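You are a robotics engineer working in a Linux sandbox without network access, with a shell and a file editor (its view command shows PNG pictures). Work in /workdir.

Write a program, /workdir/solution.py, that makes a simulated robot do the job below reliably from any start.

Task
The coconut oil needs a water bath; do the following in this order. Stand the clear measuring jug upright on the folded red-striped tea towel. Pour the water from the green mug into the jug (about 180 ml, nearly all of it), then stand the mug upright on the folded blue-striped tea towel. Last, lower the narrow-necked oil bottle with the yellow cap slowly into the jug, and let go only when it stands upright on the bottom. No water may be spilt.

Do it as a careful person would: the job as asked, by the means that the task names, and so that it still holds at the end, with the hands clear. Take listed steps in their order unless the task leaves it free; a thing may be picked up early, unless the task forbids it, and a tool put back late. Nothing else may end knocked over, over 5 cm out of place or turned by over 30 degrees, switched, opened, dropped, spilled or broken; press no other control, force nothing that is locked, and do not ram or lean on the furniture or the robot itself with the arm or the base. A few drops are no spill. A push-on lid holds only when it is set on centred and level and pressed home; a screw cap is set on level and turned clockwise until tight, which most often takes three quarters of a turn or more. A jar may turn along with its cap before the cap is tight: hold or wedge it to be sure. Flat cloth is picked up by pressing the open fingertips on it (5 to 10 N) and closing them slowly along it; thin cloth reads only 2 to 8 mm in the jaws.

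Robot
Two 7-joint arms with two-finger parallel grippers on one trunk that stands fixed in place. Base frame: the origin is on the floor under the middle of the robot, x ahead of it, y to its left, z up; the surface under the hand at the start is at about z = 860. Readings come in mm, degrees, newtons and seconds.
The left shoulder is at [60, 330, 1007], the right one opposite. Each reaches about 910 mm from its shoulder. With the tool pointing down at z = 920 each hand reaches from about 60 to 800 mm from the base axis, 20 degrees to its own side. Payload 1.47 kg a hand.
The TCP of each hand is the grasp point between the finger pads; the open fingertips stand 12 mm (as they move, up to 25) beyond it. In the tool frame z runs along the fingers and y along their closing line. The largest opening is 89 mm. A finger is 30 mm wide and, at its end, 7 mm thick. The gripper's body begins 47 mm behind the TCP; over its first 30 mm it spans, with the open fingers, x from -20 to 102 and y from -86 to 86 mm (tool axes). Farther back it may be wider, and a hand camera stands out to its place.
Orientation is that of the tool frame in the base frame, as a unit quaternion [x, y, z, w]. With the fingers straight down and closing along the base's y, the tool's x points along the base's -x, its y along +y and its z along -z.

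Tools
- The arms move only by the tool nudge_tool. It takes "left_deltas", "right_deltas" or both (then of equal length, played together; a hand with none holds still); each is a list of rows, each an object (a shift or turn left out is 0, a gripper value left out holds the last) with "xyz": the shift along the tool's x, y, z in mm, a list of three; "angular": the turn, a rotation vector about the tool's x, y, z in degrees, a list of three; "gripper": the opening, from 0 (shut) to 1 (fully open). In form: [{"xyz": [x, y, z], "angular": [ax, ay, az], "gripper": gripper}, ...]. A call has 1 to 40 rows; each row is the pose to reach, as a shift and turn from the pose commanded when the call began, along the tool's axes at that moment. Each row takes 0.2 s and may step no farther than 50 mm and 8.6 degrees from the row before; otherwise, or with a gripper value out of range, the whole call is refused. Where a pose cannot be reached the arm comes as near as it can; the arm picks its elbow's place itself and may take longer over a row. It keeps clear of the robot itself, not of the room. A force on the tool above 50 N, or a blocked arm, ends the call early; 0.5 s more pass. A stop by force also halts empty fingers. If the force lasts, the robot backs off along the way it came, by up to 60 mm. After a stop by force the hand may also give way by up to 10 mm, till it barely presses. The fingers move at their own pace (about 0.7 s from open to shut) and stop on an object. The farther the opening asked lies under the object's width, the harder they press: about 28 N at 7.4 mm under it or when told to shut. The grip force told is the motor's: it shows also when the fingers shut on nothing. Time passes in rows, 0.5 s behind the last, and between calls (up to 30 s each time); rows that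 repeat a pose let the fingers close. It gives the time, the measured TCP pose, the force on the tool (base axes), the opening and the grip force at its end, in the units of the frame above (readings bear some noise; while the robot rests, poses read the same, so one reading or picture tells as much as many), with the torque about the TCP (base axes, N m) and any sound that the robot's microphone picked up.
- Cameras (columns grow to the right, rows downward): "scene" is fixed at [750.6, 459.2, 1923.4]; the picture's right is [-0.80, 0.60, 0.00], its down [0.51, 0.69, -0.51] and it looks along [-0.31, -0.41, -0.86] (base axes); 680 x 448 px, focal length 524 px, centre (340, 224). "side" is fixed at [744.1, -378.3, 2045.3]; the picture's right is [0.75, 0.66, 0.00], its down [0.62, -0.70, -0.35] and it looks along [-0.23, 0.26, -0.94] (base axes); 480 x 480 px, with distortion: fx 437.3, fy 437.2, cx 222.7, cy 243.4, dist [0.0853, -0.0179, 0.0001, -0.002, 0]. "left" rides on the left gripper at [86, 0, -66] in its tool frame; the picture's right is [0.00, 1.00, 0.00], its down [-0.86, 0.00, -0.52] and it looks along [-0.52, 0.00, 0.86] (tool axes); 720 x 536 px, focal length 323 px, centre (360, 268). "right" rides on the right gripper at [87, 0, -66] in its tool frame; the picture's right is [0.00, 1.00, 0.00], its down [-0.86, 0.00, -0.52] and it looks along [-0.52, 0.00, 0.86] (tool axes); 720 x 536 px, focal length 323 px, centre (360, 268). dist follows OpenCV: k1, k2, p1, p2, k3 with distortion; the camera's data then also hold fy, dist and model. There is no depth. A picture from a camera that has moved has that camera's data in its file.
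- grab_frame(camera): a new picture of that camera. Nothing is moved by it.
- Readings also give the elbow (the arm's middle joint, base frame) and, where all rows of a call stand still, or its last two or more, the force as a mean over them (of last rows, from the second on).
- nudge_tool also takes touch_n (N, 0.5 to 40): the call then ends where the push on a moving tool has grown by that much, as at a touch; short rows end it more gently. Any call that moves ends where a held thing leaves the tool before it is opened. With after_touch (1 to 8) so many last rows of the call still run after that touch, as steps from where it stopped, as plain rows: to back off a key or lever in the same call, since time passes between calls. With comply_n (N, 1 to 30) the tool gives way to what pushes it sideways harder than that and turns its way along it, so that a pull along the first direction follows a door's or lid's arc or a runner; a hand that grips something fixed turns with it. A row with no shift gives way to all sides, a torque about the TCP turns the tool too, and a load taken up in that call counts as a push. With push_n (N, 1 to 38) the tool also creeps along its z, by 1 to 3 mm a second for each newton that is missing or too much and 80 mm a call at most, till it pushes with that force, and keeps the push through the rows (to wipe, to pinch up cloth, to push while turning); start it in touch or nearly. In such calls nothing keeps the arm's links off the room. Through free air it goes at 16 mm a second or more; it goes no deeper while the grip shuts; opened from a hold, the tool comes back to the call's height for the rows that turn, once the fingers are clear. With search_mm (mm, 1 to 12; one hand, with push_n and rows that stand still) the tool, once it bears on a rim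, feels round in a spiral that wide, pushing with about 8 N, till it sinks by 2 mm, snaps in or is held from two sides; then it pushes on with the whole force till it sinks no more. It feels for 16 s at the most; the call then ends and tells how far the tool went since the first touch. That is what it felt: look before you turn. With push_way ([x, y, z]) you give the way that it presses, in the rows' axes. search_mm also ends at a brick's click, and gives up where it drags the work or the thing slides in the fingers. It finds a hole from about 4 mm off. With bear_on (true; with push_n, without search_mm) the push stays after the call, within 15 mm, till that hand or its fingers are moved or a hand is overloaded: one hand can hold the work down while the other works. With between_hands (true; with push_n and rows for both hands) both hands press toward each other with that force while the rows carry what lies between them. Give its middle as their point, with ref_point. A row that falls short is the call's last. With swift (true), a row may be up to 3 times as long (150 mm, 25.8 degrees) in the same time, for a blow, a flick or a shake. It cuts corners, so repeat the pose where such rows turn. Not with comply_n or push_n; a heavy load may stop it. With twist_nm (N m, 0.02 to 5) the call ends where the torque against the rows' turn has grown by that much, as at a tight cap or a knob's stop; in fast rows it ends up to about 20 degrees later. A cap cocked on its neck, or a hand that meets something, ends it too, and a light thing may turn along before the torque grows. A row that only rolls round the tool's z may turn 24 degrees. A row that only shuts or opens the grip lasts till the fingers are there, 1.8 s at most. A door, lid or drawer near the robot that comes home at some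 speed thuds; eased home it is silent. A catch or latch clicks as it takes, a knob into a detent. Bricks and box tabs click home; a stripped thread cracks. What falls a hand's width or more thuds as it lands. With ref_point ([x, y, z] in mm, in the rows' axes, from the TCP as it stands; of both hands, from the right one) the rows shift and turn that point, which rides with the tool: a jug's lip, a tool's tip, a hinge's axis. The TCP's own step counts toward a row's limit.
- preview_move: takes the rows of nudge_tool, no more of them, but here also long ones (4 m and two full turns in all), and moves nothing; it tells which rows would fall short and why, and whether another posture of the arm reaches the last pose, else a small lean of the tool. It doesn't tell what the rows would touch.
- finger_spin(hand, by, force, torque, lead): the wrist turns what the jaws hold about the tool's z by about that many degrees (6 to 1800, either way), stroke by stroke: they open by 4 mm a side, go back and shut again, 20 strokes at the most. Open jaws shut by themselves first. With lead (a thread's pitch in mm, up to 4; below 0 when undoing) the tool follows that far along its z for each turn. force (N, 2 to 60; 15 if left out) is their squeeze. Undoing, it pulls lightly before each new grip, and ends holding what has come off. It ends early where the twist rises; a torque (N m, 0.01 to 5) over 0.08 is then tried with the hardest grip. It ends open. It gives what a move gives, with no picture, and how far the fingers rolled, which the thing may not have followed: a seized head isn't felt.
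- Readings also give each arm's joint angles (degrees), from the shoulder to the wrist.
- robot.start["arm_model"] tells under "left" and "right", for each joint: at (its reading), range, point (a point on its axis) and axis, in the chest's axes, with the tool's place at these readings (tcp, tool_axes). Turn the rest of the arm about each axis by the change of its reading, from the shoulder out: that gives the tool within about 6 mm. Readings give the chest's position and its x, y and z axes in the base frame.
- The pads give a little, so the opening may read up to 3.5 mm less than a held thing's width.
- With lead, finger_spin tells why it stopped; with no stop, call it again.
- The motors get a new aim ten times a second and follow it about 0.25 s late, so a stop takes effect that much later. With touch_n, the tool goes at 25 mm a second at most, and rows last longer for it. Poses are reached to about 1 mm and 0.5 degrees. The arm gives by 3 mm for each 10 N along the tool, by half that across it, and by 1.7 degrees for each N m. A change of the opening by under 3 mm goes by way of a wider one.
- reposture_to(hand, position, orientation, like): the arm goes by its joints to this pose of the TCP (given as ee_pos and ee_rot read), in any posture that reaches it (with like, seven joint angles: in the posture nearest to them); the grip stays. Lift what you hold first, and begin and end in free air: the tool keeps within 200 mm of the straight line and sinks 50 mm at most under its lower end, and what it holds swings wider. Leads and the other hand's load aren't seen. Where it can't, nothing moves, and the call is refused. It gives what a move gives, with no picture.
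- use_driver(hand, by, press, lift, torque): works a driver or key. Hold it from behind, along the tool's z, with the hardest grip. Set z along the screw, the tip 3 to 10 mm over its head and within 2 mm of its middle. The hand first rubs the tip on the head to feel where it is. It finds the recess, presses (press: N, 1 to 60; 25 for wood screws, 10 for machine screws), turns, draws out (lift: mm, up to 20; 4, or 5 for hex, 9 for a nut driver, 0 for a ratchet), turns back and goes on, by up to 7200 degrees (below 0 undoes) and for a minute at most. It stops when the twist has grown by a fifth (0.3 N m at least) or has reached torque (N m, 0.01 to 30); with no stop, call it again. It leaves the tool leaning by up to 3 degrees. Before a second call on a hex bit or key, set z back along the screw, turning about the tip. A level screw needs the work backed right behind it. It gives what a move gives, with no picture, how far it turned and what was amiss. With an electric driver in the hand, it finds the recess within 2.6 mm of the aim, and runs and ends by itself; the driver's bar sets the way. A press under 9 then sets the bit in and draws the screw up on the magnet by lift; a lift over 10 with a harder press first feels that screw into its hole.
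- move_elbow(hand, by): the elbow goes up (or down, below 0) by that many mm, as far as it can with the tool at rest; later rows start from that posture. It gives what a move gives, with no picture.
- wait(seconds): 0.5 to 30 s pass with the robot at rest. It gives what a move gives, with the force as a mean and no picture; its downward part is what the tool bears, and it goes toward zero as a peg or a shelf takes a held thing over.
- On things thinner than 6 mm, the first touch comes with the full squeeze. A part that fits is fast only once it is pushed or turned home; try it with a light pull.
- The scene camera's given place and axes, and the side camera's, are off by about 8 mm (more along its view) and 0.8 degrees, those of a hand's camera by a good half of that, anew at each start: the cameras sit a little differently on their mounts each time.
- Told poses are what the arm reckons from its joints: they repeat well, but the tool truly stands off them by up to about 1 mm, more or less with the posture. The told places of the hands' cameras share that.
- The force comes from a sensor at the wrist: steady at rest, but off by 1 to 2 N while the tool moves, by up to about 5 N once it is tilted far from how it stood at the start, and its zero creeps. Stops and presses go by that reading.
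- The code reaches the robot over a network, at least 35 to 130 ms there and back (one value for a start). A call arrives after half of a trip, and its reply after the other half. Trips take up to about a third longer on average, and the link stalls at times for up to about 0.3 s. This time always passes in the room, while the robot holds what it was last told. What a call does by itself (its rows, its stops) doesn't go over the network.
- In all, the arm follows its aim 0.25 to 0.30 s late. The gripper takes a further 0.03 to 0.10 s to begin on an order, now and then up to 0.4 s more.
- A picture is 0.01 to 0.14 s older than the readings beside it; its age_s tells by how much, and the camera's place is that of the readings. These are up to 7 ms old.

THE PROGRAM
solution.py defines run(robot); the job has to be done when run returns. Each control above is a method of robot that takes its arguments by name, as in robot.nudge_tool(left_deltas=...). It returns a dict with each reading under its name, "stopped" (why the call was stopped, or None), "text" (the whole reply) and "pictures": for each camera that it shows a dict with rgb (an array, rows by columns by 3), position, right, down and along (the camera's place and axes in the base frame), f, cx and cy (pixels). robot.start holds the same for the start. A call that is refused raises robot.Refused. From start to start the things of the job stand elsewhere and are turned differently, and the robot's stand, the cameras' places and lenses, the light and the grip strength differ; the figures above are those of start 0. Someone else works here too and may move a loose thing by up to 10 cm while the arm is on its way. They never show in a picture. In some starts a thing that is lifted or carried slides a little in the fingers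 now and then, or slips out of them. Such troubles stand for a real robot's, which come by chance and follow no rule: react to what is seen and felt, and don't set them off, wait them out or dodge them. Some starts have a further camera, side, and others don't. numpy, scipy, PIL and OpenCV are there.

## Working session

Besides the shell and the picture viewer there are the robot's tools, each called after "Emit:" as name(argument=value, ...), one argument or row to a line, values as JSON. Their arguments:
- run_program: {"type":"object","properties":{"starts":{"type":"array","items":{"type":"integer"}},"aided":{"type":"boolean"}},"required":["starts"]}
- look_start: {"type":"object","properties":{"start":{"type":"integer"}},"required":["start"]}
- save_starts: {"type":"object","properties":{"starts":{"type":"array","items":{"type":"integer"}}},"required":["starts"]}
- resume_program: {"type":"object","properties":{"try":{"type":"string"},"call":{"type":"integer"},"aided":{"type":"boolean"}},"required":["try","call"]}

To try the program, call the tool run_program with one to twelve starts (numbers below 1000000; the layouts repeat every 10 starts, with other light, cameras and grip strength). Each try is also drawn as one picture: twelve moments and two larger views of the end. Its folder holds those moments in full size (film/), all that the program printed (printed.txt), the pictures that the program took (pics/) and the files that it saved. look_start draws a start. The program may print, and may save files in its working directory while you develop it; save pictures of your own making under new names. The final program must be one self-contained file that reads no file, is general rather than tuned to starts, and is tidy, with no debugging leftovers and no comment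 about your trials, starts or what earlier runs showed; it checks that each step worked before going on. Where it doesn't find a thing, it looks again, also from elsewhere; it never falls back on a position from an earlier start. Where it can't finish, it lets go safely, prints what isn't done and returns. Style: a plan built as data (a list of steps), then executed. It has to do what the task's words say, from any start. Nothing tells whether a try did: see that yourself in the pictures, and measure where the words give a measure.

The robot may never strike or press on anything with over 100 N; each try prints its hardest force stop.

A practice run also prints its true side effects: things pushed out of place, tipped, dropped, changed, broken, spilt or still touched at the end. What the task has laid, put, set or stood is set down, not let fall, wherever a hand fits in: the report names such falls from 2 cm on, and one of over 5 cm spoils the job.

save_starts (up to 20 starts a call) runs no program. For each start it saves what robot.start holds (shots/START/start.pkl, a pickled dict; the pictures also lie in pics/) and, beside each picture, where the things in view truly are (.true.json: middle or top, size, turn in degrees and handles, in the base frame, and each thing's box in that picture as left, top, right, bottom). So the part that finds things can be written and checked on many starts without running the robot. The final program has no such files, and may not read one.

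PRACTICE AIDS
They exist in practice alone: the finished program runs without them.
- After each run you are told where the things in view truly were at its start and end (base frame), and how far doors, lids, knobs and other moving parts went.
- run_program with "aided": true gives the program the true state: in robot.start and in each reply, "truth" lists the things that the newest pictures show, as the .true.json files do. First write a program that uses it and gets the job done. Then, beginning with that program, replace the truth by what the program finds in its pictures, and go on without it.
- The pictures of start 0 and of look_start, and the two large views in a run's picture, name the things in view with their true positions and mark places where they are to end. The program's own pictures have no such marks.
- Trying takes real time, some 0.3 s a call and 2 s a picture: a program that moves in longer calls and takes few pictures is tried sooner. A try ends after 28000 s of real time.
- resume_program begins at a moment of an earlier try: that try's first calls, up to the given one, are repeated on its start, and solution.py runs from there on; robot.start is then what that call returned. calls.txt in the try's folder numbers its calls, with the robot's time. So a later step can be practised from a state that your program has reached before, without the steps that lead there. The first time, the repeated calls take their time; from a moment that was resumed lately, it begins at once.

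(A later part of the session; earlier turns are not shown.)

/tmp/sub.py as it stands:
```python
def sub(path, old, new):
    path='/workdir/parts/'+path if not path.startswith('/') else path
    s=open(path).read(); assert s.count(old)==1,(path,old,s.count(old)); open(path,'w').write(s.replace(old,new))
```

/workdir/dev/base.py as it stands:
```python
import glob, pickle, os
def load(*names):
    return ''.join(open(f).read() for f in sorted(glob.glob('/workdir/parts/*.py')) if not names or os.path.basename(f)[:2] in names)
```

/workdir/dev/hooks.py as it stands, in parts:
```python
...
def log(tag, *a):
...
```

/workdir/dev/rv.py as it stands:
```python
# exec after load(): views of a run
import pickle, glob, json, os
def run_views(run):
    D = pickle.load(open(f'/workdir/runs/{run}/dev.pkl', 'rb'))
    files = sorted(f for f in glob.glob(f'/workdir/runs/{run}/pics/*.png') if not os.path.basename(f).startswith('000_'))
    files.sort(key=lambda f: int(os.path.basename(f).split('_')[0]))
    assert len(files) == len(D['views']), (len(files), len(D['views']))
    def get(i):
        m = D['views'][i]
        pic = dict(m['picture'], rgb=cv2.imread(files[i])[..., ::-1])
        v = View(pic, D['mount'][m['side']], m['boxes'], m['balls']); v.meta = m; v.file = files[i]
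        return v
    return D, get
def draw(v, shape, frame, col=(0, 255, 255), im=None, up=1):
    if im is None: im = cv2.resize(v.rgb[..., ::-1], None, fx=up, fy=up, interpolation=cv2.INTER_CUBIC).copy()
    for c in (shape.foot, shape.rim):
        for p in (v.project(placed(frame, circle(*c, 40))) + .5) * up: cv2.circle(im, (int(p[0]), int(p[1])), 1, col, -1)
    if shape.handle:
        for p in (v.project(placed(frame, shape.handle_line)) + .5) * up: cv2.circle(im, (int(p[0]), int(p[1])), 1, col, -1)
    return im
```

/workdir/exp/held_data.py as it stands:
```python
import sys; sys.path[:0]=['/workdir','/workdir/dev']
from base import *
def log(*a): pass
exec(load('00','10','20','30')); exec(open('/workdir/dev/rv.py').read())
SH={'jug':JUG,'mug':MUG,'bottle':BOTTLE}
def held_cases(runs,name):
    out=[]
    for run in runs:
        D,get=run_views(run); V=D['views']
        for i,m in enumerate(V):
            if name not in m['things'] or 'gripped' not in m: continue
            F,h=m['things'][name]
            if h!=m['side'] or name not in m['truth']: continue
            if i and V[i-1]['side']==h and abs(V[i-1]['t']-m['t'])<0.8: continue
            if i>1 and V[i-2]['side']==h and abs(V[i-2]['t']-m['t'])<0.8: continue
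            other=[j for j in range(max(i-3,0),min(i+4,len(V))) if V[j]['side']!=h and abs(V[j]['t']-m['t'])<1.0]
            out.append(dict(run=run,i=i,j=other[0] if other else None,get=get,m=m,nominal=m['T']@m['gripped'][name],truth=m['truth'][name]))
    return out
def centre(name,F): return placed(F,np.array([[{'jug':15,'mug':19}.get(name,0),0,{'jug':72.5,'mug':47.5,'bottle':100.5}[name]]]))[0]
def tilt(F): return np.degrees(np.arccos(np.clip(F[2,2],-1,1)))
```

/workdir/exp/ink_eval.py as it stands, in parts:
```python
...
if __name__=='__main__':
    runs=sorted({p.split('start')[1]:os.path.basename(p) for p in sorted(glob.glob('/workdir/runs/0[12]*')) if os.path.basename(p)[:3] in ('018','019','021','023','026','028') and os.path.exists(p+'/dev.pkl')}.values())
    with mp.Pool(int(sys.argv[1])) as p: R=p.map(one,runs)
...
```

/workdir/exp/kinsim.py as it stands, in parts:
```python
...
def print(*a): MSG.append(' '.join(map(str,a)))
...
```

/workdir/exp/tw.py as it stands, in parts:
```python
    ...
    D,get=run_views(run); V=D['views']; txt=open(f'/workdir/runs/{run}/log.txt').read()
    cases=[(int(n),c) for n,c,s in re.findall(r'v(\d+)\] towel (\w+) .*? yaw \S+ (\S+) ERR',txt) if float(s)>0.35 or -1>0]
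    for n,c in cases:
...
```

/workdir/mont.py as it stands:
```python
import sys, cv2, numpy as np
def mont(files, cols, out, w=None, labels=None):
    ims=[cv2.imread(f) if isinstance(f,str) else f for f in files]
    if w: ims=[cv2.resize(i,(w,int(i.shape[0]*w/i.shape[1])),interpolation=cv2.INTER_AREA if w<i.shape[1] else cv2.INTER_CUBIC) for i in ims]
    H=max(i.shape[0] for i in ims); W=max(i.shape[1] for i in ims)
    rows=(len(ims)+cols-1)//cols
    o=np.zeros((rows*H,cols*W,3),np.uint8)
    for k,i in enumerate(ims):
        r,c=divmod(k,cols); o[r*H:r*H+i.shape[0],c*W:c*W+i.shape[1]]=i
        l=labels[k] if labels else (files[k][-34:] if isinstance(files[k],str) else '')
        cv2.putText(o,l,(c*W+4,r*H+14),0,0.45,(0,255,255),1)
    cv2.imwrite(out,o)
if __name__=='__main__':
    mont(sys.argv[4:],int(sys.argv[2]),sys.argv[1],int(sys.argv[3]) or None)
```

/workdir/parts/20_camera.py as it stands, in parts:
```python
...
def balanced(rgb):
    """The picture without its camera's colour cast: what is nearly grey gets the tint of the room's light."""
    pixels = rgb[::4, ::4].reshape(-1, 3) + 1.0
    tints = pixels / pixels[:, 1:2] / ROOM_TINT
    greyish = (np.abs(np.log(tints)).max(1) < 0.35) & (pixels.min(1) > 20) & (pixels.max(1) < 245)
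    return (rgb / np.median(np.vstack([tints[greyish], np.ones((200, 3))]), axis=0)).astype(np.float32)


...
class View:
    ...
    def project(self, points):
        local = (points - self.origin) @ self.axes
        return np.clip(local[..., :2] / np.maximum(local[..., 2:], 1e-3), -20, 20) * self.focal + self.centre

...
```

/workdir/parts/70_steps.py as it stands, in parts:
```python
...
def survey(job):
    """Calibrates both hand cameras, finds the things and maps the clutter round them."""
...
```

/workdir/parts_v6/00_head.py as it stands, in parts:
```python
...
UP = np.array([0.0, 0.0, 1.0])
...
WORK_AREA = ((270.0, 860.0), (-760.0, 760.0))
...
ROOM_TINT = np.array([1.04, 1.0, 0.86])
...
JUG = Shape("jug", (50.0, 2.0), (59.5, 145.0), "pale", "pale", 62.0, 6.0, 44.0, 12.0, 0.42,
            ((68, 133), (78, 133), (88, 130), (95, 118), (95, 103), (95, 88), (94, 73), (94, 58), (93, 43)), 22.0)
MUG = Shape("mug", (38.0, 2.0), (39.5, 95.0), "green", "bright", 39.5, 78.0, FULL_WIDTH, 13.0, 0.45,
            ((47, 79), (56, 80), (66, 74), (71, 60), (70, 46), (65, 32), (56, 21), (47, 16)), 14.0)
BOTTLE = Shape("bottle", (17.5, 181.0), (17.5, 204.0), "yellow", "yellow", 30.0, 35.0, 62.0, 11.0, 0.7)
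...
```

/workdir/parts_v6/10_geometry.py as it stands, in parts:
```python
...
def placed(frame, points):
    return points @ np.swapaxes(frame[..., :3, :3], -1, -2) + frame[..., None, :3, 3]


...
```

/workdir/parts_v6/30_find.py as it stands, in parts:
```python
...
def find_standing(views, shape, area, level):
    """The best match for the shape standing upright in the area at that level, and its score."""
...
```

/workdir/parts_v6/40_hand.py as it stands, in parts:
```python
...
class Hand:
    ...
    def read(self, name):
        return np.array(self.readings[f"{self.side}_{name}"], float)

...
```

```bash
cd /workdir; F=""; for s in 351 316 378 300 318 303 369 344; do F="$F shots/$s/pics/000_left.png shots/$s/pics/000_right.png"; done; python3 mont.py viz/a.png 4 330 $F
```

```text
(no output)
```

View /workdir/viz/a.png

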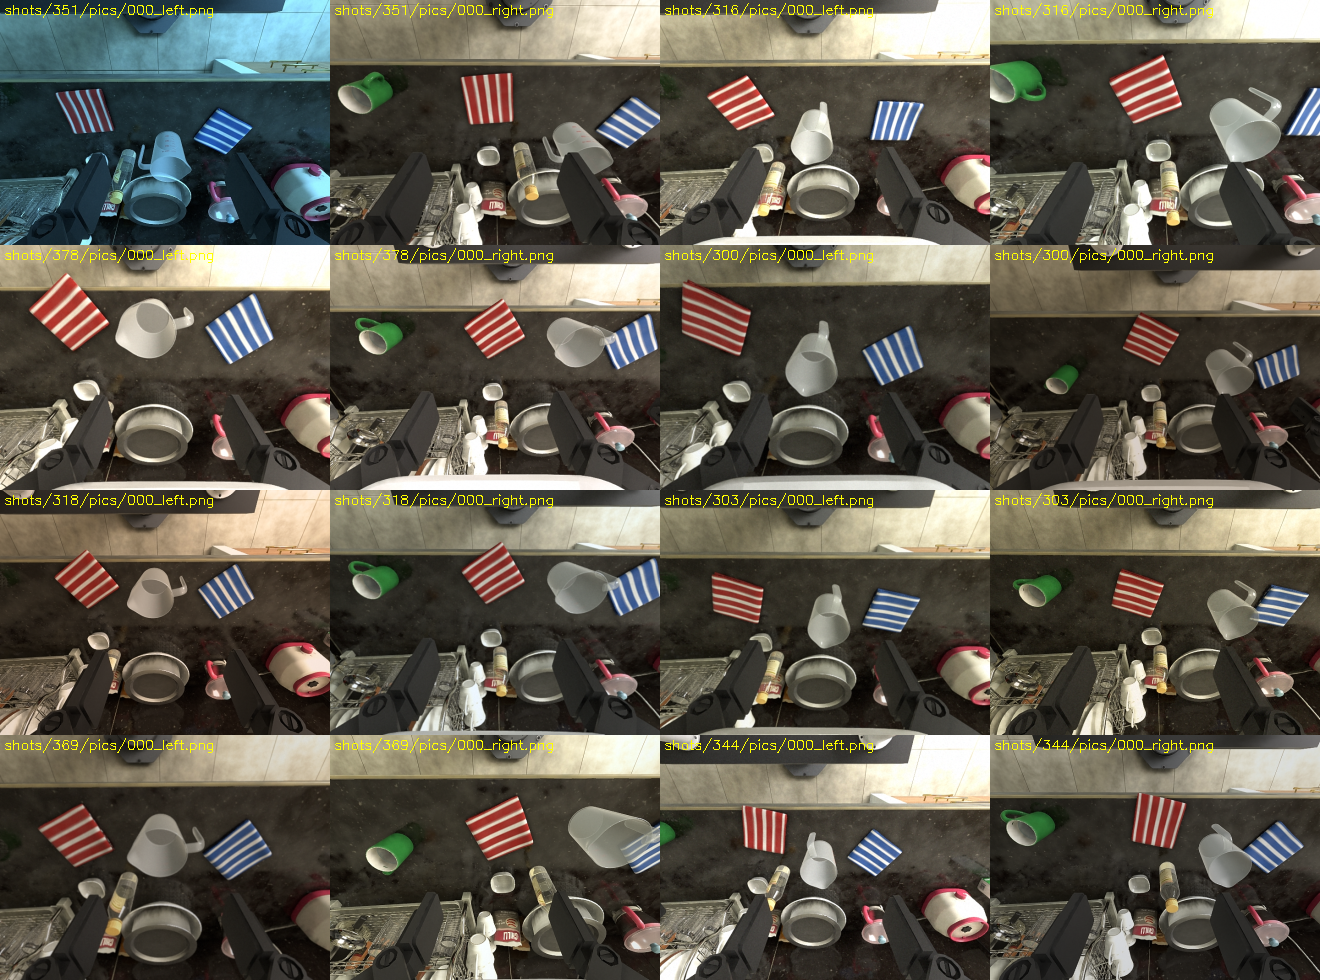

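```bash
cd /workdir; cat > exp/cast.py <<'E'
import glob,cv2,numpy as np,os
RT=np.array([1.04,1,.86])
def tint(f,win):
    p=cv2.imread(f,cv2.IMREAD_REDUCED_COLOR_4)[...,::-1].reshape(-1,3)+1.
    t=p/p[:,1:2]/RT; ok=(np.abs(np.log(t)).max(1)<win)&(p.min(1)>20)&(p.max(1)<245)
    return np.r_[np.log(np.median(t[ok],0))[[0,2]],ok.mean()]
np.set_printoptions(precision=2,suppress=True,linewidth=200)
for d in sorted(glob.glob('runs/028_*'))[:6]:
    for s in ('left','right'):
        fs=sorted(glob.glob(f'{d}/pics/*_{s}.png')); A=np.array([tint(f,.35) for f in fs]); B=np.array([tint(f,9) for f in fs[:9]])
        print(d[-3:],s,'start',A[0],'survey(all px) sd',B.std(0)[:2],'all: min',A.min(0),'max',A.max(0))
for c in ('left','right','scene','side'):
    A={os.path.basename(os.path.dirname(os.path.dirname(f))):tint(f,9) for f in glob.glob(f'shots/*/pics/000_{c}.png')}
    print(c,len(A),[(k,A[k][:2]) for k in sorted(A,key=lambda k:-np.abs(A[k][:2]).max())[:4]])
E
python3 exp/cast.py; cat shots/351/pics/000_left.json; python3 - <<'E'
import cv2,numpy as np
im=cv2.imread('/workdir/shots/351/pics/000_left.png')[...,::-1]
print(im.reshape(-1,3).max(0), np.percentile(im.reshape(-1,3),[5,25,50,75,95,99],axis=0))
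E
```

```text
207 left start [-0.02  0.01  0.87] survey(all px) sd [0.01 0.01] all: min [-0.04 -0.    0.43] max [0.01 0.04 0.94]
207 right start [-0.01 -0.    0.86] survey(all px) sd [0.01 0.01] all: min [-0.03 -0.01  0.51] max [-0.01  0.02  0.93]
210 left start [-0.01 -0.01  0.83] survey(all px) sd [0.01 0.01] all: min [-0.03 -0.02  0.46] max [0.02 0.05 0.9 ]
210 right start [ 0.05 -0.04  0.79] survey(all px) sd [0.   0.01] all: min [ 0.03 -0.06  0.64] max [0.06 0.01 0.92]
211 left start [-0.06  0.06  0.85] survey(all px) sd [0.01 0.01] all: min [-0.08  0.06  0.5 ] max [-0.04  0.1   0.92]
211 right start [-0.01 -0.01  0.89] survey(all px) sd [0.01 0.01] all: min [-0.03 -0.03  0.62] max [0.   0.02 0.95]
212 left start [ 0.02 -0.06  0.82] survey(all px) sd [0.01 0.01] all: min [-0.   -0.07  0.7 ] max [ 0.06 -0.01  0.93]
212 right start [-0.   -0.05  0.86] survey(all px) sd [0.   0.01] all: min [-0.02 -0.08  0.57] max [-0.   -0.02  0.94]
213 left start [-0.01 -0.01  0.84] survey(all px) sd [0.01 0.01] all: min [-0.03 -0.01  0.61] max [0.02 0.04 0.93]
213 right start [-0.02 -0.01  0.9 ] survey(all px) sd [0.01 0.01] all: min [-0.03 -0.02  0.66] max [-0.    0.03  0.95]
214 left start [ 0.   -0.03  0.83] survey(all px) sd [0.01 0.01] all: min [-0.02 -0.04  0.58] max [0.03 0.   0.94]
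214 right start [-0.02 -0.01  0.89] survey(all px) sd [0.01 0.01] all: min [-0.04 -0.03  0.63] max [-0.01  0.02  0.97]
left 100 [('351', array([-0.51,  0.28])), ('318', array([ 0.12, -0.08])), ('350', array([ 0.09, -0.06])), ('4', array([ 0.07, -0.08]))]
right 100 [('303', array([ 0.03, -0.1 ])), ('8', array([ 0.09, -0.06])), ('319', array([ 0.03, -0.08])), ('337', array([ 0.04, -0.08]))]
scene 100 [('332', array([-0.22,  0.15])), ('11', array([-0.13,  0.06])), ('3', array([-0.09,  0.04])), ('320', array([ 0.05, -0.07]))]
side 100 [('340', array([-0.01, -0.1 ])), ('326', array([-0.02,  0.1 ])), ('325', array([-0.1 ,  0.02])), ('16', array([ 0.09, -0.08]))]
{"position": [220.3, 93.9, 1327.4], "right": [-0.0011, 1.0, 0.0002], "down": [0.8558, 0.0008, 0.5174], "along": [0.5174, 0.0007, -0.8558], "f": 323.3, "cx": 360.0, "cy": 268.0, "age_s": 0.023}[243 255 255] [[  9.  19.  23.]
 [ 22.  39.  46.]
 [ 35.  57.  68.]
 [ 81. 122. 137.]
 [142. 214. 244.]
 [157. 239. 255.]]
```

```bash
cd /workdir; cat > exp/cast2.py <<'E'
import glob,cv2,numpy as np,os
RT=np.array([1.04,1,.86])
def cast(rgb,near,step=4):
    p=rgb[::step,::step].reshape(-1,3)+1.
    t=(p/p[:,1:2]/RT)[(p.min(1)>20)&(p.max(1)<245)]
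    if near is None: near=np.median(t,0)
    for _ in range(2): near=np.median(np.vstack([t[np.abs(np.log(t/near)).max(1)<.35],np.tile(near,(200,1))]),0)
    return near
out=[];out2=[]
for d in sorted(glob.glob('runs/028_*')):
  for s in ('left','right'):
    fs=sorted(glob.glob(f'{d}/pics/*_{s}.png')); K=np.array([.6,1,1.32])
    im0=cv2.imread(fs[0])[...,::-1]; c0=cast((im0*K).clip(0,255),None)
    for f in fs:
        im=cv2.imread(f)[...,::-1]; a=cast(im,np.ones(3)); b=cast(im,None); cy=(im*K).clip(0,255)
        out.append((np.abs(np.log(a/b)).max(),np.abs(np.log(a*K/cast(cy,None))).max(),np.abs(np.log(a*K/cast(cy,c0))).max(),f))
for j in range(3): print([(round(o[j],2),o[3][9:]) for o in sorted(out,key=lambda o:-o[j])[:3]], sum(o[j]>.05 for o in out), len(out))
E
python3 exp/cast2.py
```

```text
[(np.float64(0.01), 'start207/pics/242_left.png'), (np.float64(0.0), 'start214/pics/214_left.png'), (np.float64(0.0), 'start215/pics/225_left.png')] 0 905
[(np.float64(0.04), 'start210/pics/091_left.png'), (np.float64(0.03), 'start211/pics/085_left.png'), (np.float64(0.03), 'start214/pics/150_right.png')] 0 905
[(np.float64(0.04), 'start210/pics/091_left.png'), (np.float64(0.03), 'start211/pics/085_left.png'), (np.float64(0.03), 'start211/pics/077_left.png')] 0 905
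```

```bash
cd /workdir; python3 - <<'E'
exec(open('/tmp/sub.py').read())
sub('20_camera.py', '''    """The picture without its camera's colour cast: what is nearly grey gets the tint of the room's light."""
    pixels = rgb[::4, ::4].reshape(-1, 3) + 1.0
    tints = pixels / pixels[:, 1:2] / ROOM_TINT
    greyish = (np.abs(np.log(tints)).max(1) < 0.35) & (pixels.min(1) > 20) & (pixels.max(1) < 245)
    return (rgb / np.median(np.vstack([tints[greyish], np.ones((200, 3))]), axis=0)).astype(np.float32)
''', '''    """The picture without its camera's colour cast: most of it is grey, and gets the tint of the room's light."""
    pixels = rgb[::4, ::4].reshape(-1, 3) + 1.0
    tints = (pixels / pixels[:, 1:2] / ROOM_TINT)[(pixels.min(1) > 20) & (pixels.max(1) < 245)]
    cast = np.ones(3)
    for spread in (np.inf, 0.35, 0.35):
        greyish = np.abs(np.log(tints / cast)).max(1) < spread
        cast = np.median(np.vstack([tints[greyish], [cast] * 200]), axis=0)
    return (rgb / cast).astype(np.float32)
''')
E
./build.sh; export OMP_NUM_THREADS=1; python3 - <<'E'
exec(open('/workdir/exp/held_data.py').read())
im=cv2.imread('/workdir/shots/351/pics/000_left.png')[...,::-1]; b=balanced(im); print(np.median((b/b[...,1:2].clip(1)).reshape(-1,3),0), balanced(np.zeros((536,720,3),'u1')).max())
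D,get=run_views('028_start216'); V=[get(i) for i in (0,1,4,5,8,9,12,13)]
for s in (JUG,MUG,BOTTLE): F,sc=find_standing(V,s,WORK_AREA,860.); print(s.name,F[:3,3],sc)
E
```

```text
1636 solution.py
[1.0168889 1.        0.8689638] 0.0
jug [498.2  74.5 860. ] 0.7304034486823826
mug [ 377.5 -491.   860. ] 0.6542466030777033
bottle [731.5 -98.  860. ] 0.7311261482078996
```

Emit:
run_program(
  starts=[351,316,378,300,318,303,369,344,302,365],
  aided=false,
)

```text
start 351: the program ran to its end; ended at 441 s after 259 calls; force stops 0; side effects: none; picture: runs/033_start351/film.png
truly, at the start (base frame, mm): measuring jug middle [591.0, 88.0, 932.0], turned -91.0 degrees; folded tea towel middle [460.0, -182.0, 868.0], turned 94.0 degrees; mug middle [408.0, -505.0, 907.0], turned 140.0 degrees; folded tea towel middle [549.0, 308.0, 868.0], turned 151.0 degrees; oil bottle middle [659.0, -60.0, 960.0], turned -13.0 degrees; jug top [591.0, 103.0, 864.0], turned -91.0 degrees; oil bottle cap middle [659.0, -60.0, 1055.0], turned -13.0 degrees
truly, at the end (base frame, mm): measuring jug middle [457.0, -200.0, 949.0], turned -94.0 degrees; folded tea towel middle [461.0, -184.0, 868.0], turned 94.0 degrees; mug middle [528.0, 306.0, 924.0], turned -171.0 degrees; folded tea towel middle [550.0, 308.0, 868.0], turned 151.0 degrees; oil bottle middle [459.0, -186.0, 981.0], turned -13.0 degrees; jug top [458.0, -185.0, 881.0], turned -94.0 degrees; oil bottle cap middle [459.0, -186.0, 1076.0], turned -13.0 degrees
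truly, parts that move: beater turns from 0 (shut) to 360 (open) degrees: -0 at the start, -0 to -0 on the way, -0 at the end
All is done.
real 1102 cpu 42 MB 391

start 316: the program ran to its end; ended at 573 s after 338 calls; force stops 0; side effects: none; picture: runs/033_start316/film.png
truly, at the start (base frame, mm): measuring jug middle [483.0, 80.0, 932.0], turned 160.0 degrees; folded tea towel middle [429.0, -170.0, 868.0], turned 23.0 degrees; mug middle [388.0, -476.0, 907.0], turned 55.0 degrees; folded tea towel middle [499.0, 366.0, 868.0], turned -93.0 degrees; oil bottle middle [730.0, -97.0, 960.0], turned -86.0 degrees; jug top [497.0, 75.0, 864.0], turned 160.0 degrees; oil bottle cap middle [730.0, -97.0, 1055.0], turned -86.0 degrees; tea cup middle [737.0, -212.0, 1068.0], turned -176.0 degrees; small dip bowl middle [625.0, -136.0, 879.0], turned -84.0 degrees
truly, at the end (base frame, mm): measuring jug middle [417.0, -164.0, 949.0], turned 158.0 degrees; folded tea towel middle [430.0, -172.0, 868.0], turned 23.0 degrees; mug middle [517.0, 367.0, 924.0], turned 1.0 degrees; folded tea towel middle [499.0, 366.0, 868.0], turned -92.0 degrees; oil bottle middle [433.0, -169.0, 981.0], turned -86.0 degrees; jug top [431.0, -170.0, 881.0], turned 158.0 degrees; oil bottle cap middle [433.0, -169.0, 1076.0], turned -86.0 degrees
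truly, parts that move: beater turns from 0 (shut) to 360 (open) degrees: -0 at the start, -0 to -0 on the way, -0 at the end; grinder speed dial turns from 0 (shut) to 120 (open) degrees: 0 at the start, 0 to 0 on the way, 0 at the end
stand the jug on the red towel: the jug has been moved
stand the mug on the blue towel: the mug slid in the fingers
All is done.
real 1439 cpu 50 MB 386

start 378: the program ran to its end; ended at 449 s after 263 calls; force stops 0; side effects: none; picture: runs/033_start378/film.png
truly, at the start (base frame, mm): measuring jug middle [369.0, 124.0, 932.0], turned 104.0 degrees; folded tea towel middle [370.0, -127.0, 868.0], turned 33.0 degrees; mug middle [360.0, -503.0, 907.0], turned -144.0 degrees; folded tea towel middle [419.0, 373.0, 868.0], turned 128.0 degrees; oil bottle middle [730.0, -97.0, 960.0], turned -86.0 degrees; jug top [373.0, 110.0, 864.0], turned 104.0 degrees
truly, at the end (base frame, mm): measuring jug middle [367.0, -115.0, 949.0], turned 104.0 degrees; folded tea towel middle [370.0, -128.0, 868.0], turned 33.0 degrees; mug middle [402.0, 372.0, 924.0], turned -170.0 degrees; folded tea towel middle [419.0, 373.0, 868.0], turned 128.0 degrees; oil bottle middle [371.0, -131.0, 981.0], turned -86.0 degrees; jug top [370.0, -129.0, 881.0], turned 104.0 degrees; oil bottle cap middle [371.0, -131.0, 1076.0], turned -86.0 degrees
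truly, parts that move: beater turns from 0 (shut) to 360 (open) degrees: -0 at the start, -0 to -0 on the way, -0 at the end; grinder speed dial turns from 0 (shut) to 120 (open) degrees: 0 at the start, 0 to 0 on the way, 0 at the end
All is done.
real 1085 cpu 46 MB 386

start 300: the program ran to its end; ended at 667 s after 419 calls; force stops 0; side effects: none; picture: runs/033_start300/film.png
truly, at the start (base frame, mm): measuring jug middle [462.0, 93.0, 932.0], turned 162.0 degrees; folded tea towel middle [390.0, -186.0, 868.0], turned -29.0 degrees; mug middle [536.0, -550.0, 907.0], turned -74.0 degrees; folded tea towel middle [513.0, 342.0, 868.0], turned 121.0 degrees; oil bottle middle [730.0, -147.0, 960.0], turned -86.0 degrees; jug top [476.0, 89.0, 864.0], turned 162.0 degrees
truly, at the end (base frame, mm): measuring jug middle [376.0, -181.0, 949.0], turned 162.0 degrees; folded tea towel middle [390.0, -187.0, 868.0], turned -29.0 degrees; mug middle [529.0, 329.0, 924.0], turned -45.0 degrees; folded tea towel middle [513.0, 342.0, 868.0], turned 121.0 degrees; oil bottle middle [391.0, -184.0, 981.0], turned -86.0 degrees; jug top [390.0, -186.0, 881.0], turned 162.0 degrees; oil bottle cap middle [391.0, -184.0, 1076.0], turned -86.0 degrees
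truly, parts that move: beater turns from 0 (shut) to 360 (open) degrees: -0 at the start, -0 to -0 on the way, -0 at the end; grinder speed dial turns from 0 (shut) to 120 (open) degrees: 0 at the start, 0 to 0 on the way, 0 at the end; drive coupler turns from 0 (shut) to 360 (open) degrees: 0 at the start, 0 to 0 on the way, 0 at the end
pour the mug's water into the jug: the mug slipped out of the fingers
stand the mug on the blue towel: the mug has been moved
stand the mug on the blue towel: the mug slid in the fingers
stand the mug on the blue towel: the mug slid in the fingers
All is done.
real 1687 cpu 61 MB 391

start 318: the program ran to its end; ended at 513 s after 301 calls; force stops 0; side effects: spilled 7 ml or g; something was spilt; picture: runs/033_start318/film.png
truly, at the start (base frame, mm): measuring jug middle [369.0, 124.0, 932.0], turned 104.0 degrees; folded tea towel middle [370.0, -127.0, 868.0], turned 33.0 degrees; mug middle [361.0, -503.0, 907.0], turned -144.0 degrees; folded tea towel middle [419.0, 373.0, 868.0], turned 128.0 degrees; oil bottle middle [730.0, -97.0, 960.0], turned -86.0 degrees; jug top [373.0, 110.0, 864.0], turned 104.0 degrees
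truly, at the end (base frame, mm): measuring jug middle [368.0, -114.0, 949.0], turned 103.0 degrees; folded tea towel middle [370.0, -128.0, 868.0], turned 33.0 degrees; mug middle [403.0, 374.0, 924.0], turned -174.0 degrees; folded tea towel middle [420.0, 373.0, 868.0], turned 128.0 degrees; oil bottle middle [372.0, -130.0, 981.0], turned -86.0 degrees; jug top [371.0, -129.0, 881.0], turned 103.0 degrees; oil bottle cap middle [372.0, -130.0, 1076.0], turned -86.0 degrees
truly, parts that move: beater turns from 0 (shut) to 360 (open) degrees: -0 at the start, -0 to -0 on the way, -0 at the end; grinder speed dial turns from 0 (shut) to 120 (open) degrees: 0 at the start, 0 to 0 on the way, 0 at the end
pour the mug's water into the jug: the mug slipped out of the fingers
All is done.
real 1316 cpu 49 MB 390

start 303: the program ran to its end; ended at 486 s after 282 calls; force stops 0; side effects: none; picture: runs/033_start303/film.png
truly, at the start (base frame, mm): measuring jug middle [456.0, 135.0, 932.0], turned 166.0 degrees; folded tea towel middle [445.0, -191.0, 868.0], turned -20.0 degrees; mug middle [399.0, -518.0, 907.0], turned -115.0 degrees; folded tea towel middle [493.0, 360.0, 868.0], turned -13.0 degrees; oil bottle middle [730.0, -97.0, 960.0], turned -86.0 degrees; jug top [470.0, 132.0, 864.0], turned 166.0 degrees
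truly, at the end (base frame, mm): measuring jug middle [430.0, -189.0, 949.0], turned 167.0 degrees; folded tea towel middle [445.0, -192.0, 868.0], turned -20.0 degrees; mug middle [514.0, 366.0, 924.0], turned 1.0 degrees; folded tea towel middle [494.0, 359.0, 868.0], turned -13.0 degrees; oil bottle middle [443.0, -194.0, 981.0], turned -86.0 degrees; jug top [445.0, -192.0, 881.0], turned 167.0 degrees; oil bottle cap middle [443.0, -194.0, 1076.0], turned -86.0 degrees
truly, parts that move: beater turns from 0 (shut) to 360 (open) degrees: -0 at the start, -0 to -0 on the way, -0 at the end; grinder speed dial turns from 0 (shut) to 120 (open) degrees: 0 at the start, 0 to 0 on the way, 0 at the end
stand the jug on the red towel: the jug has been moved
All is done.
real 1253 cpu 45 MB 390

start 369: the program ran to its end; ended at 450 s after 267 calls; force stops 0; side effects: none; picture: runs/033_start369/film.png
truly, at the start (base frame, mm): measuring jug middle [421.0, 171.0, 932.0], turned 99.0 degrees; folded tea towel middle [446.0, -94.0, 868.0], turned -156.0 degrees; mug middle [503.0, -416.0, 907.0], turned -22.0 degrees; folded tea towel middle [500.0, 401.0, 868.0], turned -137.0 degrees; oil bottle middle [602.0, 40.0, 960.0], turned 21.0 degrees; jug top [423.0, 157.0, 864.0], turned 99.0 degrees; oil bottle cap middle [602.0, 40.0, 1055.0], turned 21.0 degrees; tea cup middle [737.0, -162.0, 1068.0], turned -176.0 degrees; small dip bowl middle [625.0, -86.0, 879.0], turned -84.0 degrees
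truly, at the end (base frame, mm): measuring jug middle [442.0, -83.0, 949.0], turned 101.0 degrees; folded tea towel middle [447.0, -95.0, 868.0], turned -156.0 degrees; mug middle [520.0, 397.0, 924.0], turned -13.0 degrees; folded tea towel middle [500.0, 401.0, 868.0], turned -137.0 degrees; oil bottle middle [442.0, -94.0, 981.0], turned 21.0 degrees; jug top [445.0, -97.0, 881.0], turned 101.0 degrees; oil bottle cap middle [442.0, -94.0, 1076.0], turned 21.0 degrees
truly, parts that move: beater turns from 0 (shut) to 360 (open) degrees: -0 at the start, -0 to -0 on the way, -0 at the end
All is done.
real 1128 cpu 42 MB 391

start 344: the program ran to its end; ended at 436 s after 269 calls; force stops 0; side effects: none; picture: runs/033_start344/film.png
truly, at the start (base frame, mm): measuring jug middle [455.0, 134.0, 932.0], turned -166.0 degrees; folded tea towel middle [381.0, -67.0, 868.0], turned 77.0 degrees; mug middle [369.0, -459.0, 907.0], turned -133.0 degrees; folded tea towel middle [480.0, 357.0, 868.0], turned 144.0 degrees; oil bottle middle [564.0, -25.0, 960.0], turned -40.0 degrees; jug top [469.0, 138.0, 864.0], turned -166.0 degrees; oil bottle cap middle [564.0, -25.0, 1055.0], turned -40.0 degrees
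truly, at the end (base frame, mm): measuring jug middle [367.0, -69.0, 949.0], turned -166.0 degrees; folded tea towel middle [381.0, -69.0, 868.0], turned 77.0 degrees; mug middle [465.0, 359.0, 924.0], turned -176.0 degrees; folded tea towel middle [480.0, 357.0, 868.0], turned 144.0 degrees; oil bottle middle [384.0, -66.0, 981.0], turned -40.0 degrees; jug top [381.0, -66.0, 881.0], turned -166.0 degrees; oil bottle cap middle [384.0, -66.0, 1076.0], turned -40.0 degrees
truly, parts that move: beater turns from 0 (shut) to 360 (open) degrees: -0 at the start, -0 to -0 on the way, -0 at the end
All is done.
real 1049 cpu 42 MB 389

start 302: the program ran to its end; ended at 492 s after 285 calls; force stops 0; side effects: none; picture: runs/033_start302/film.png
truly, at the start (base frame, mm): measuring jug middle [429.0, 136.0, 932.0], turned 88.0 degrees; folded tea towel middle [425.0, -177.0, 868.0], turned 179.0 degrees; mug middle [439.0, -470.0, 907.0], turned 109.0 degrees; folded tea towel middle [498.0, 428.0, 868.0], turned -39.0 degrees; oil bottle middle [730.0, -97.0, 960.0], turned -86.0 degrees; jug top [428.0, 121.0, 864.0], turned 88.0 degrees
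truly, at the end (base frame, mm): measuring jug middle [424.0, -162.0, 949.0], turned 87.0 degrees; folded tea towel middle [425.0, -177.0, 868.0], turned 179.0 degrees; mug middle [518.0, 420.0, 924.0], turned -26.0 degrees; folded tea towel middle [498.0, 428.0, 868.0], turned -39.0 degrees; oil bottle middle [424.0, -175.0, 981.0], turned -86.0 degrees; jug top [424.0, -177.0, 881.0], turned 87.0 degrees; oil bottle cap middle [424.0, -175.0, 1076.0], turned -86.0 degrees
truly, parts that move: beater turns from 0 (shut) to 360 (open) degrees: -0 at the start, -0 to -0 on the way, -0 at the end; grinder speed dial turns from 0 (shut) to 120 (open) degrees: 0 at the start, 0 to 0 on the way, 0 at the end; drive coupler turns from 0 (shut) to 360 (open) degrees: 0 at the start, 0 to 0 on the way, 0 at the end
stand the mug on the blue towel: the mug has been moved
All is done.
real 1198 cpu 44 MB 390

start 365: the program ran to its end; ended at 469 s after 269 calls; force stops 0; side effects: none; picture: runs/033_start365/film.png
truly, at the start (base frame, mm): measuring jug middle [385.0, 155.0, 932.0], turned 119.0 degrees; folded tea towel middle [433.0, -137.0, 868.0], turned 93.0 degrees; mug middle [533.0, -583.0, 907.0], turned -47.0 degrees; folded tea towel middle [439.0, 421.0, 868.0], turned 95.0 degrees; oil bottle middle [730.0, -97.0, 960.0], turned -86.0 degrees; jug top [392.0, 142.0, 864.0], turned 119.0 degrees; oil bottle cap middle [730.0, -97.0, 1055.0], turned -86.0 degrees; tea cup middle [737.0, -212.0, 1068.0], turned -176.0 degrees; small dip bowl middle [625.0, -136.0, 879.0], turned -84.0 degrees
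truly, at the end (base frame, mm): measuring jug middle [427.0, -122.0, 949.0], turned 119.0 degrees; folded tea towel middle [433.0, -138.0, 868.0], turned 93.0 degrees; mug middle [424.0, 428.0, 924.0], turned 164.0 degrees; folded tea towel middle [439.0, 421.0, 868.0], turned 95.0 degrees; oil bottle middle [436.0, -136.0, 981.0], turned -86.0 degrees; jug top [434.0, -135.0, 881.0], turned 119.0 degrees; oil bottle cap middle [436.0, -136.0, 1076.0], turned -86.0 degrees
truly, parts that move: grinder speed dial turns from 0 (shut) to 120 (open) degrees: 0 at the start, 0 to 0 on the way, 0 at the end; beater turns from 0 (shut) to 360 (open) degrees: -0 at the start, -0 to -0 on the way, -0 at the end; drive coupler turns from 0 (shut) to 360 (open) degrees: 0 at the start, 0 to 0 on the way, 0 at the end
All is done.
real 1170 cpu 42 MB 390
```

```bash
cd /workdir; for s in 318 300; do echo == $s; grep -B9 -A6 "slipped out" runs/033_start$s/log.txt | grep -v scores | sed 's/np.float64//g; s/ J \[.*//' | cut -c1-150; done; grep -h poured runs/033_*/log.txt | sed 's/np.float64//g' | cut -c1-70; python3 - <<'E'
exec(open('/workdir/exp/held_data.py').read())
import re
txt=open('/workdir/runs/033_start318/log.txt').read()
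n=int(re.findall(r' v(\d+)\]',txt[:txt.index('slipped out')])[-1])
D,get=run_views('033_start318'); ims=[]
P=D['views'][n+5]['things']['mug'][0][:3,3]
for i in (n-5,n-1,n,n+1,n+2,n+3,n+5,n+6):
    v=get(i); x,y=v.project(P+30*UP); r=150*v.focal[0]/np.linalg.norm(P-v.origin); s=160/r
    im=(255*(v.rgb[...,::-1]/255.)**.7).astype('u1')
    o=cv2.warpAffine(im,np.array([[s,0,160-s*x],[0,s,160-s*y]]),(320,320),flags=cv2.INTER_CUBIC); cv2.putText(o,f"v{i} {v.meta['t']:.0f}s",(4,14),0,.5,(0,255,255),1); ims.append(o)
cv2.imwrite('/workdir/viz/a.png',np.vstack([np.hstack(ims[:4]),np.hstack(ims[4:])]))
E
```

```text
== 318
[178s #102 v31] grasp right mug 10 22.40 [ 373.3 -493.5  932.6] az -174 pitch 55 ((-90.0), 120, 38.0) 
[194s #110 v32] spot mug [ 372.6 -491.   860. ] yaw 0 0.51 
[194s #110 v32] handle mug [ 372.6 -491.   860. ] yaw -144 
[199s #113 v33] spot mug [ 372.  -492.2  860. ] yaw 0 0.51 
[199s #113 v33] handle mug [ 372.  -492.2  860. ] yaw -144 
[206s #116 v33] closed 78.40 28.1 [-0.3 -0.3 -1.3] [0.  0.1 0. ] 
[209s #117 v33] carried False 3.90 mug foot [ 372. -492.  907.] tilt 0
>>> pour the mug's water into the jug: the mug slipped out of the fingers
[214s #120 v33] STEP look for what is missing 
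[236s #137 v37] towel red [ 371. -128.  877.] yaw 30 0.45 
[236s #137 v37] towel blue [326. 343. 877.] yaw 66 0.07 
[236s #137 v37] spot mug [ 365.  -455.5  860. ] yaw 0 0.64 
[236s #137 v37] spot mug [ 365.1 -455.4  860. ] yaw 0 0.64 
== 300
[197s #115 v36] spot bottle [ 732.5 -151.   860. ] yaw 0 0.73 
[197s #115 v36] towel red [ 392. -173.  877.] yaw 60 0.30 
[197s #115 v36] towel blue [632. 286. 877.] yaw 84 0.11 
[197s #115 v36] spot jug [ 391.7 -185.8  877. ] yaw 0 0.67 
[197s #115 v36] handle jug [ 391.7 -185.8  877. ] yaw 160 
[197s #115 v36] carry 20.98 ((120.0), 100, 38.0) 907.00 
   STOP #116 stopped in row 6 (right hand): touch
[202s #117 v36] carried True 0.00 mug foot [ 516. -499.  907.] tilt 1
>>> pour the mug's water into the jug: the mug slipped out of the fingers
[208s #120 v36] STEP look for what is missing 
[230s #137 v40] towel red [ 392. -179.  877.] yaw 60 0.37 
[230s #137 v40] towel blue [572. 232. 877.] yaw 12 0.08 
[230s #137 v40] spot mug [ 509.5 -491.3  860. ] yaw 0 0.72 
[230s #137 v40] handle mug [ 509.5 -491.3  860. ] yaw -62 
[295s #177 v55] poured [(169.21508664627933)] 107.75 
[245s #138 v43] poured [(197.75739041794088)] 107.39 
[271s #155 v47] poured [(222.22222222222226)] 107.12 
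[289s #166 v47] poured [(159.02140672782872)] 100.16 
[311s #181 v51] poured [(202.85423037716615)] 107.72 
[234s #139 v43] poured [(205.91233435270135)] 106.45 
[237s #133 v43] poured [(187.56371049949033)] 106.51 
[250s #139 v43] poured [(206.93170234454632)] 108.14 
[250s #142 v43] poured [(199.79612640163106)] 105.91 
[246s #141 v43] poured [(187.56371049949033)] 106.30 
```

View /workdir/viz/a.png

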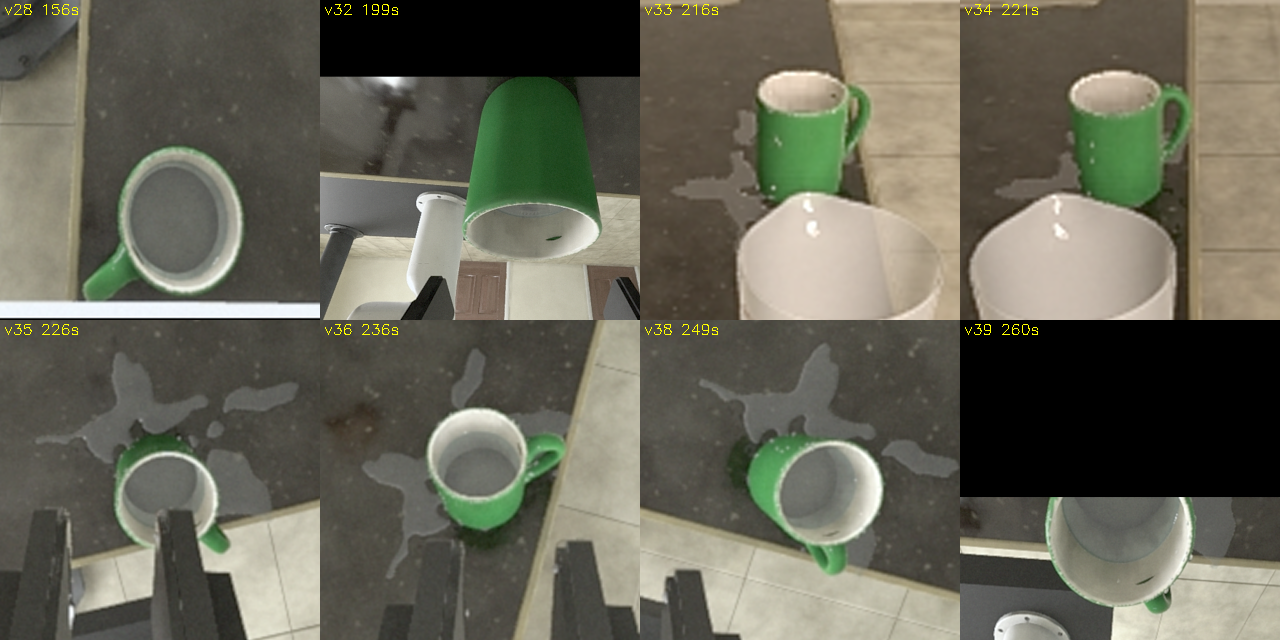

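```bash
cd /workdir; cat > exp/floor.py <<'E'
exec(open('/workdir/exp/held_data.py').read())
import glob
ims=[]
for run in sorted(glob.glob('/workdir/runs/033_*'))+sorted(glob.glob('/workdir/runs/028_*'))[:5]:
    D=pickle.load(open(run+'/dev.pkl','rb')); P=D['points']
    C=np.array([100.,-1000,860]); cells=np.round((P-C)/10).astype(int); im=np.zeros((100,200,3),'u1')
    for floor,col in ((3,(0,0,255)),(4,(200,200,200))):
        c=cells[((cells>=(0,0,floor))&(cells<(100,200,75))).all(1)]; h=np.zeros((100,200,75),int); np.add.at(h,tuple(c.T),1)
        s=(h>=4).any(2); p,_=ndimage.label(s,np.ones((3,3))); s&=np.bincount(p.ravel())[p]>=15; im[s]=col
    m=D['views'][20]
    im=cv2.resize(im[:80,20:180],None,fx=3,fy=3,interpolation=cv2.INTER_NEAREST)
    for F in list(m['towels'].values()): cv2.polylines(im,[(((placed(F,np.array([(-76,-76,0),(76,-76,0),(76,76,0),(-76,76,0.)]))-C)[:,1::-1]/10-(20,0))*3).astype('i4')],True,(255,255,0))
    cv2.putText(im,run[-3:],(4,14),0,.5,(0,255,255),1); ims.append(im)
cv2.imwrite('/workdir/viz/a.png',np.vstack([np.hstack(ims[i:i+3]) for i in range(0,15,3)]))
E
python3 exp/floor.py
```

```text
(no output)
```

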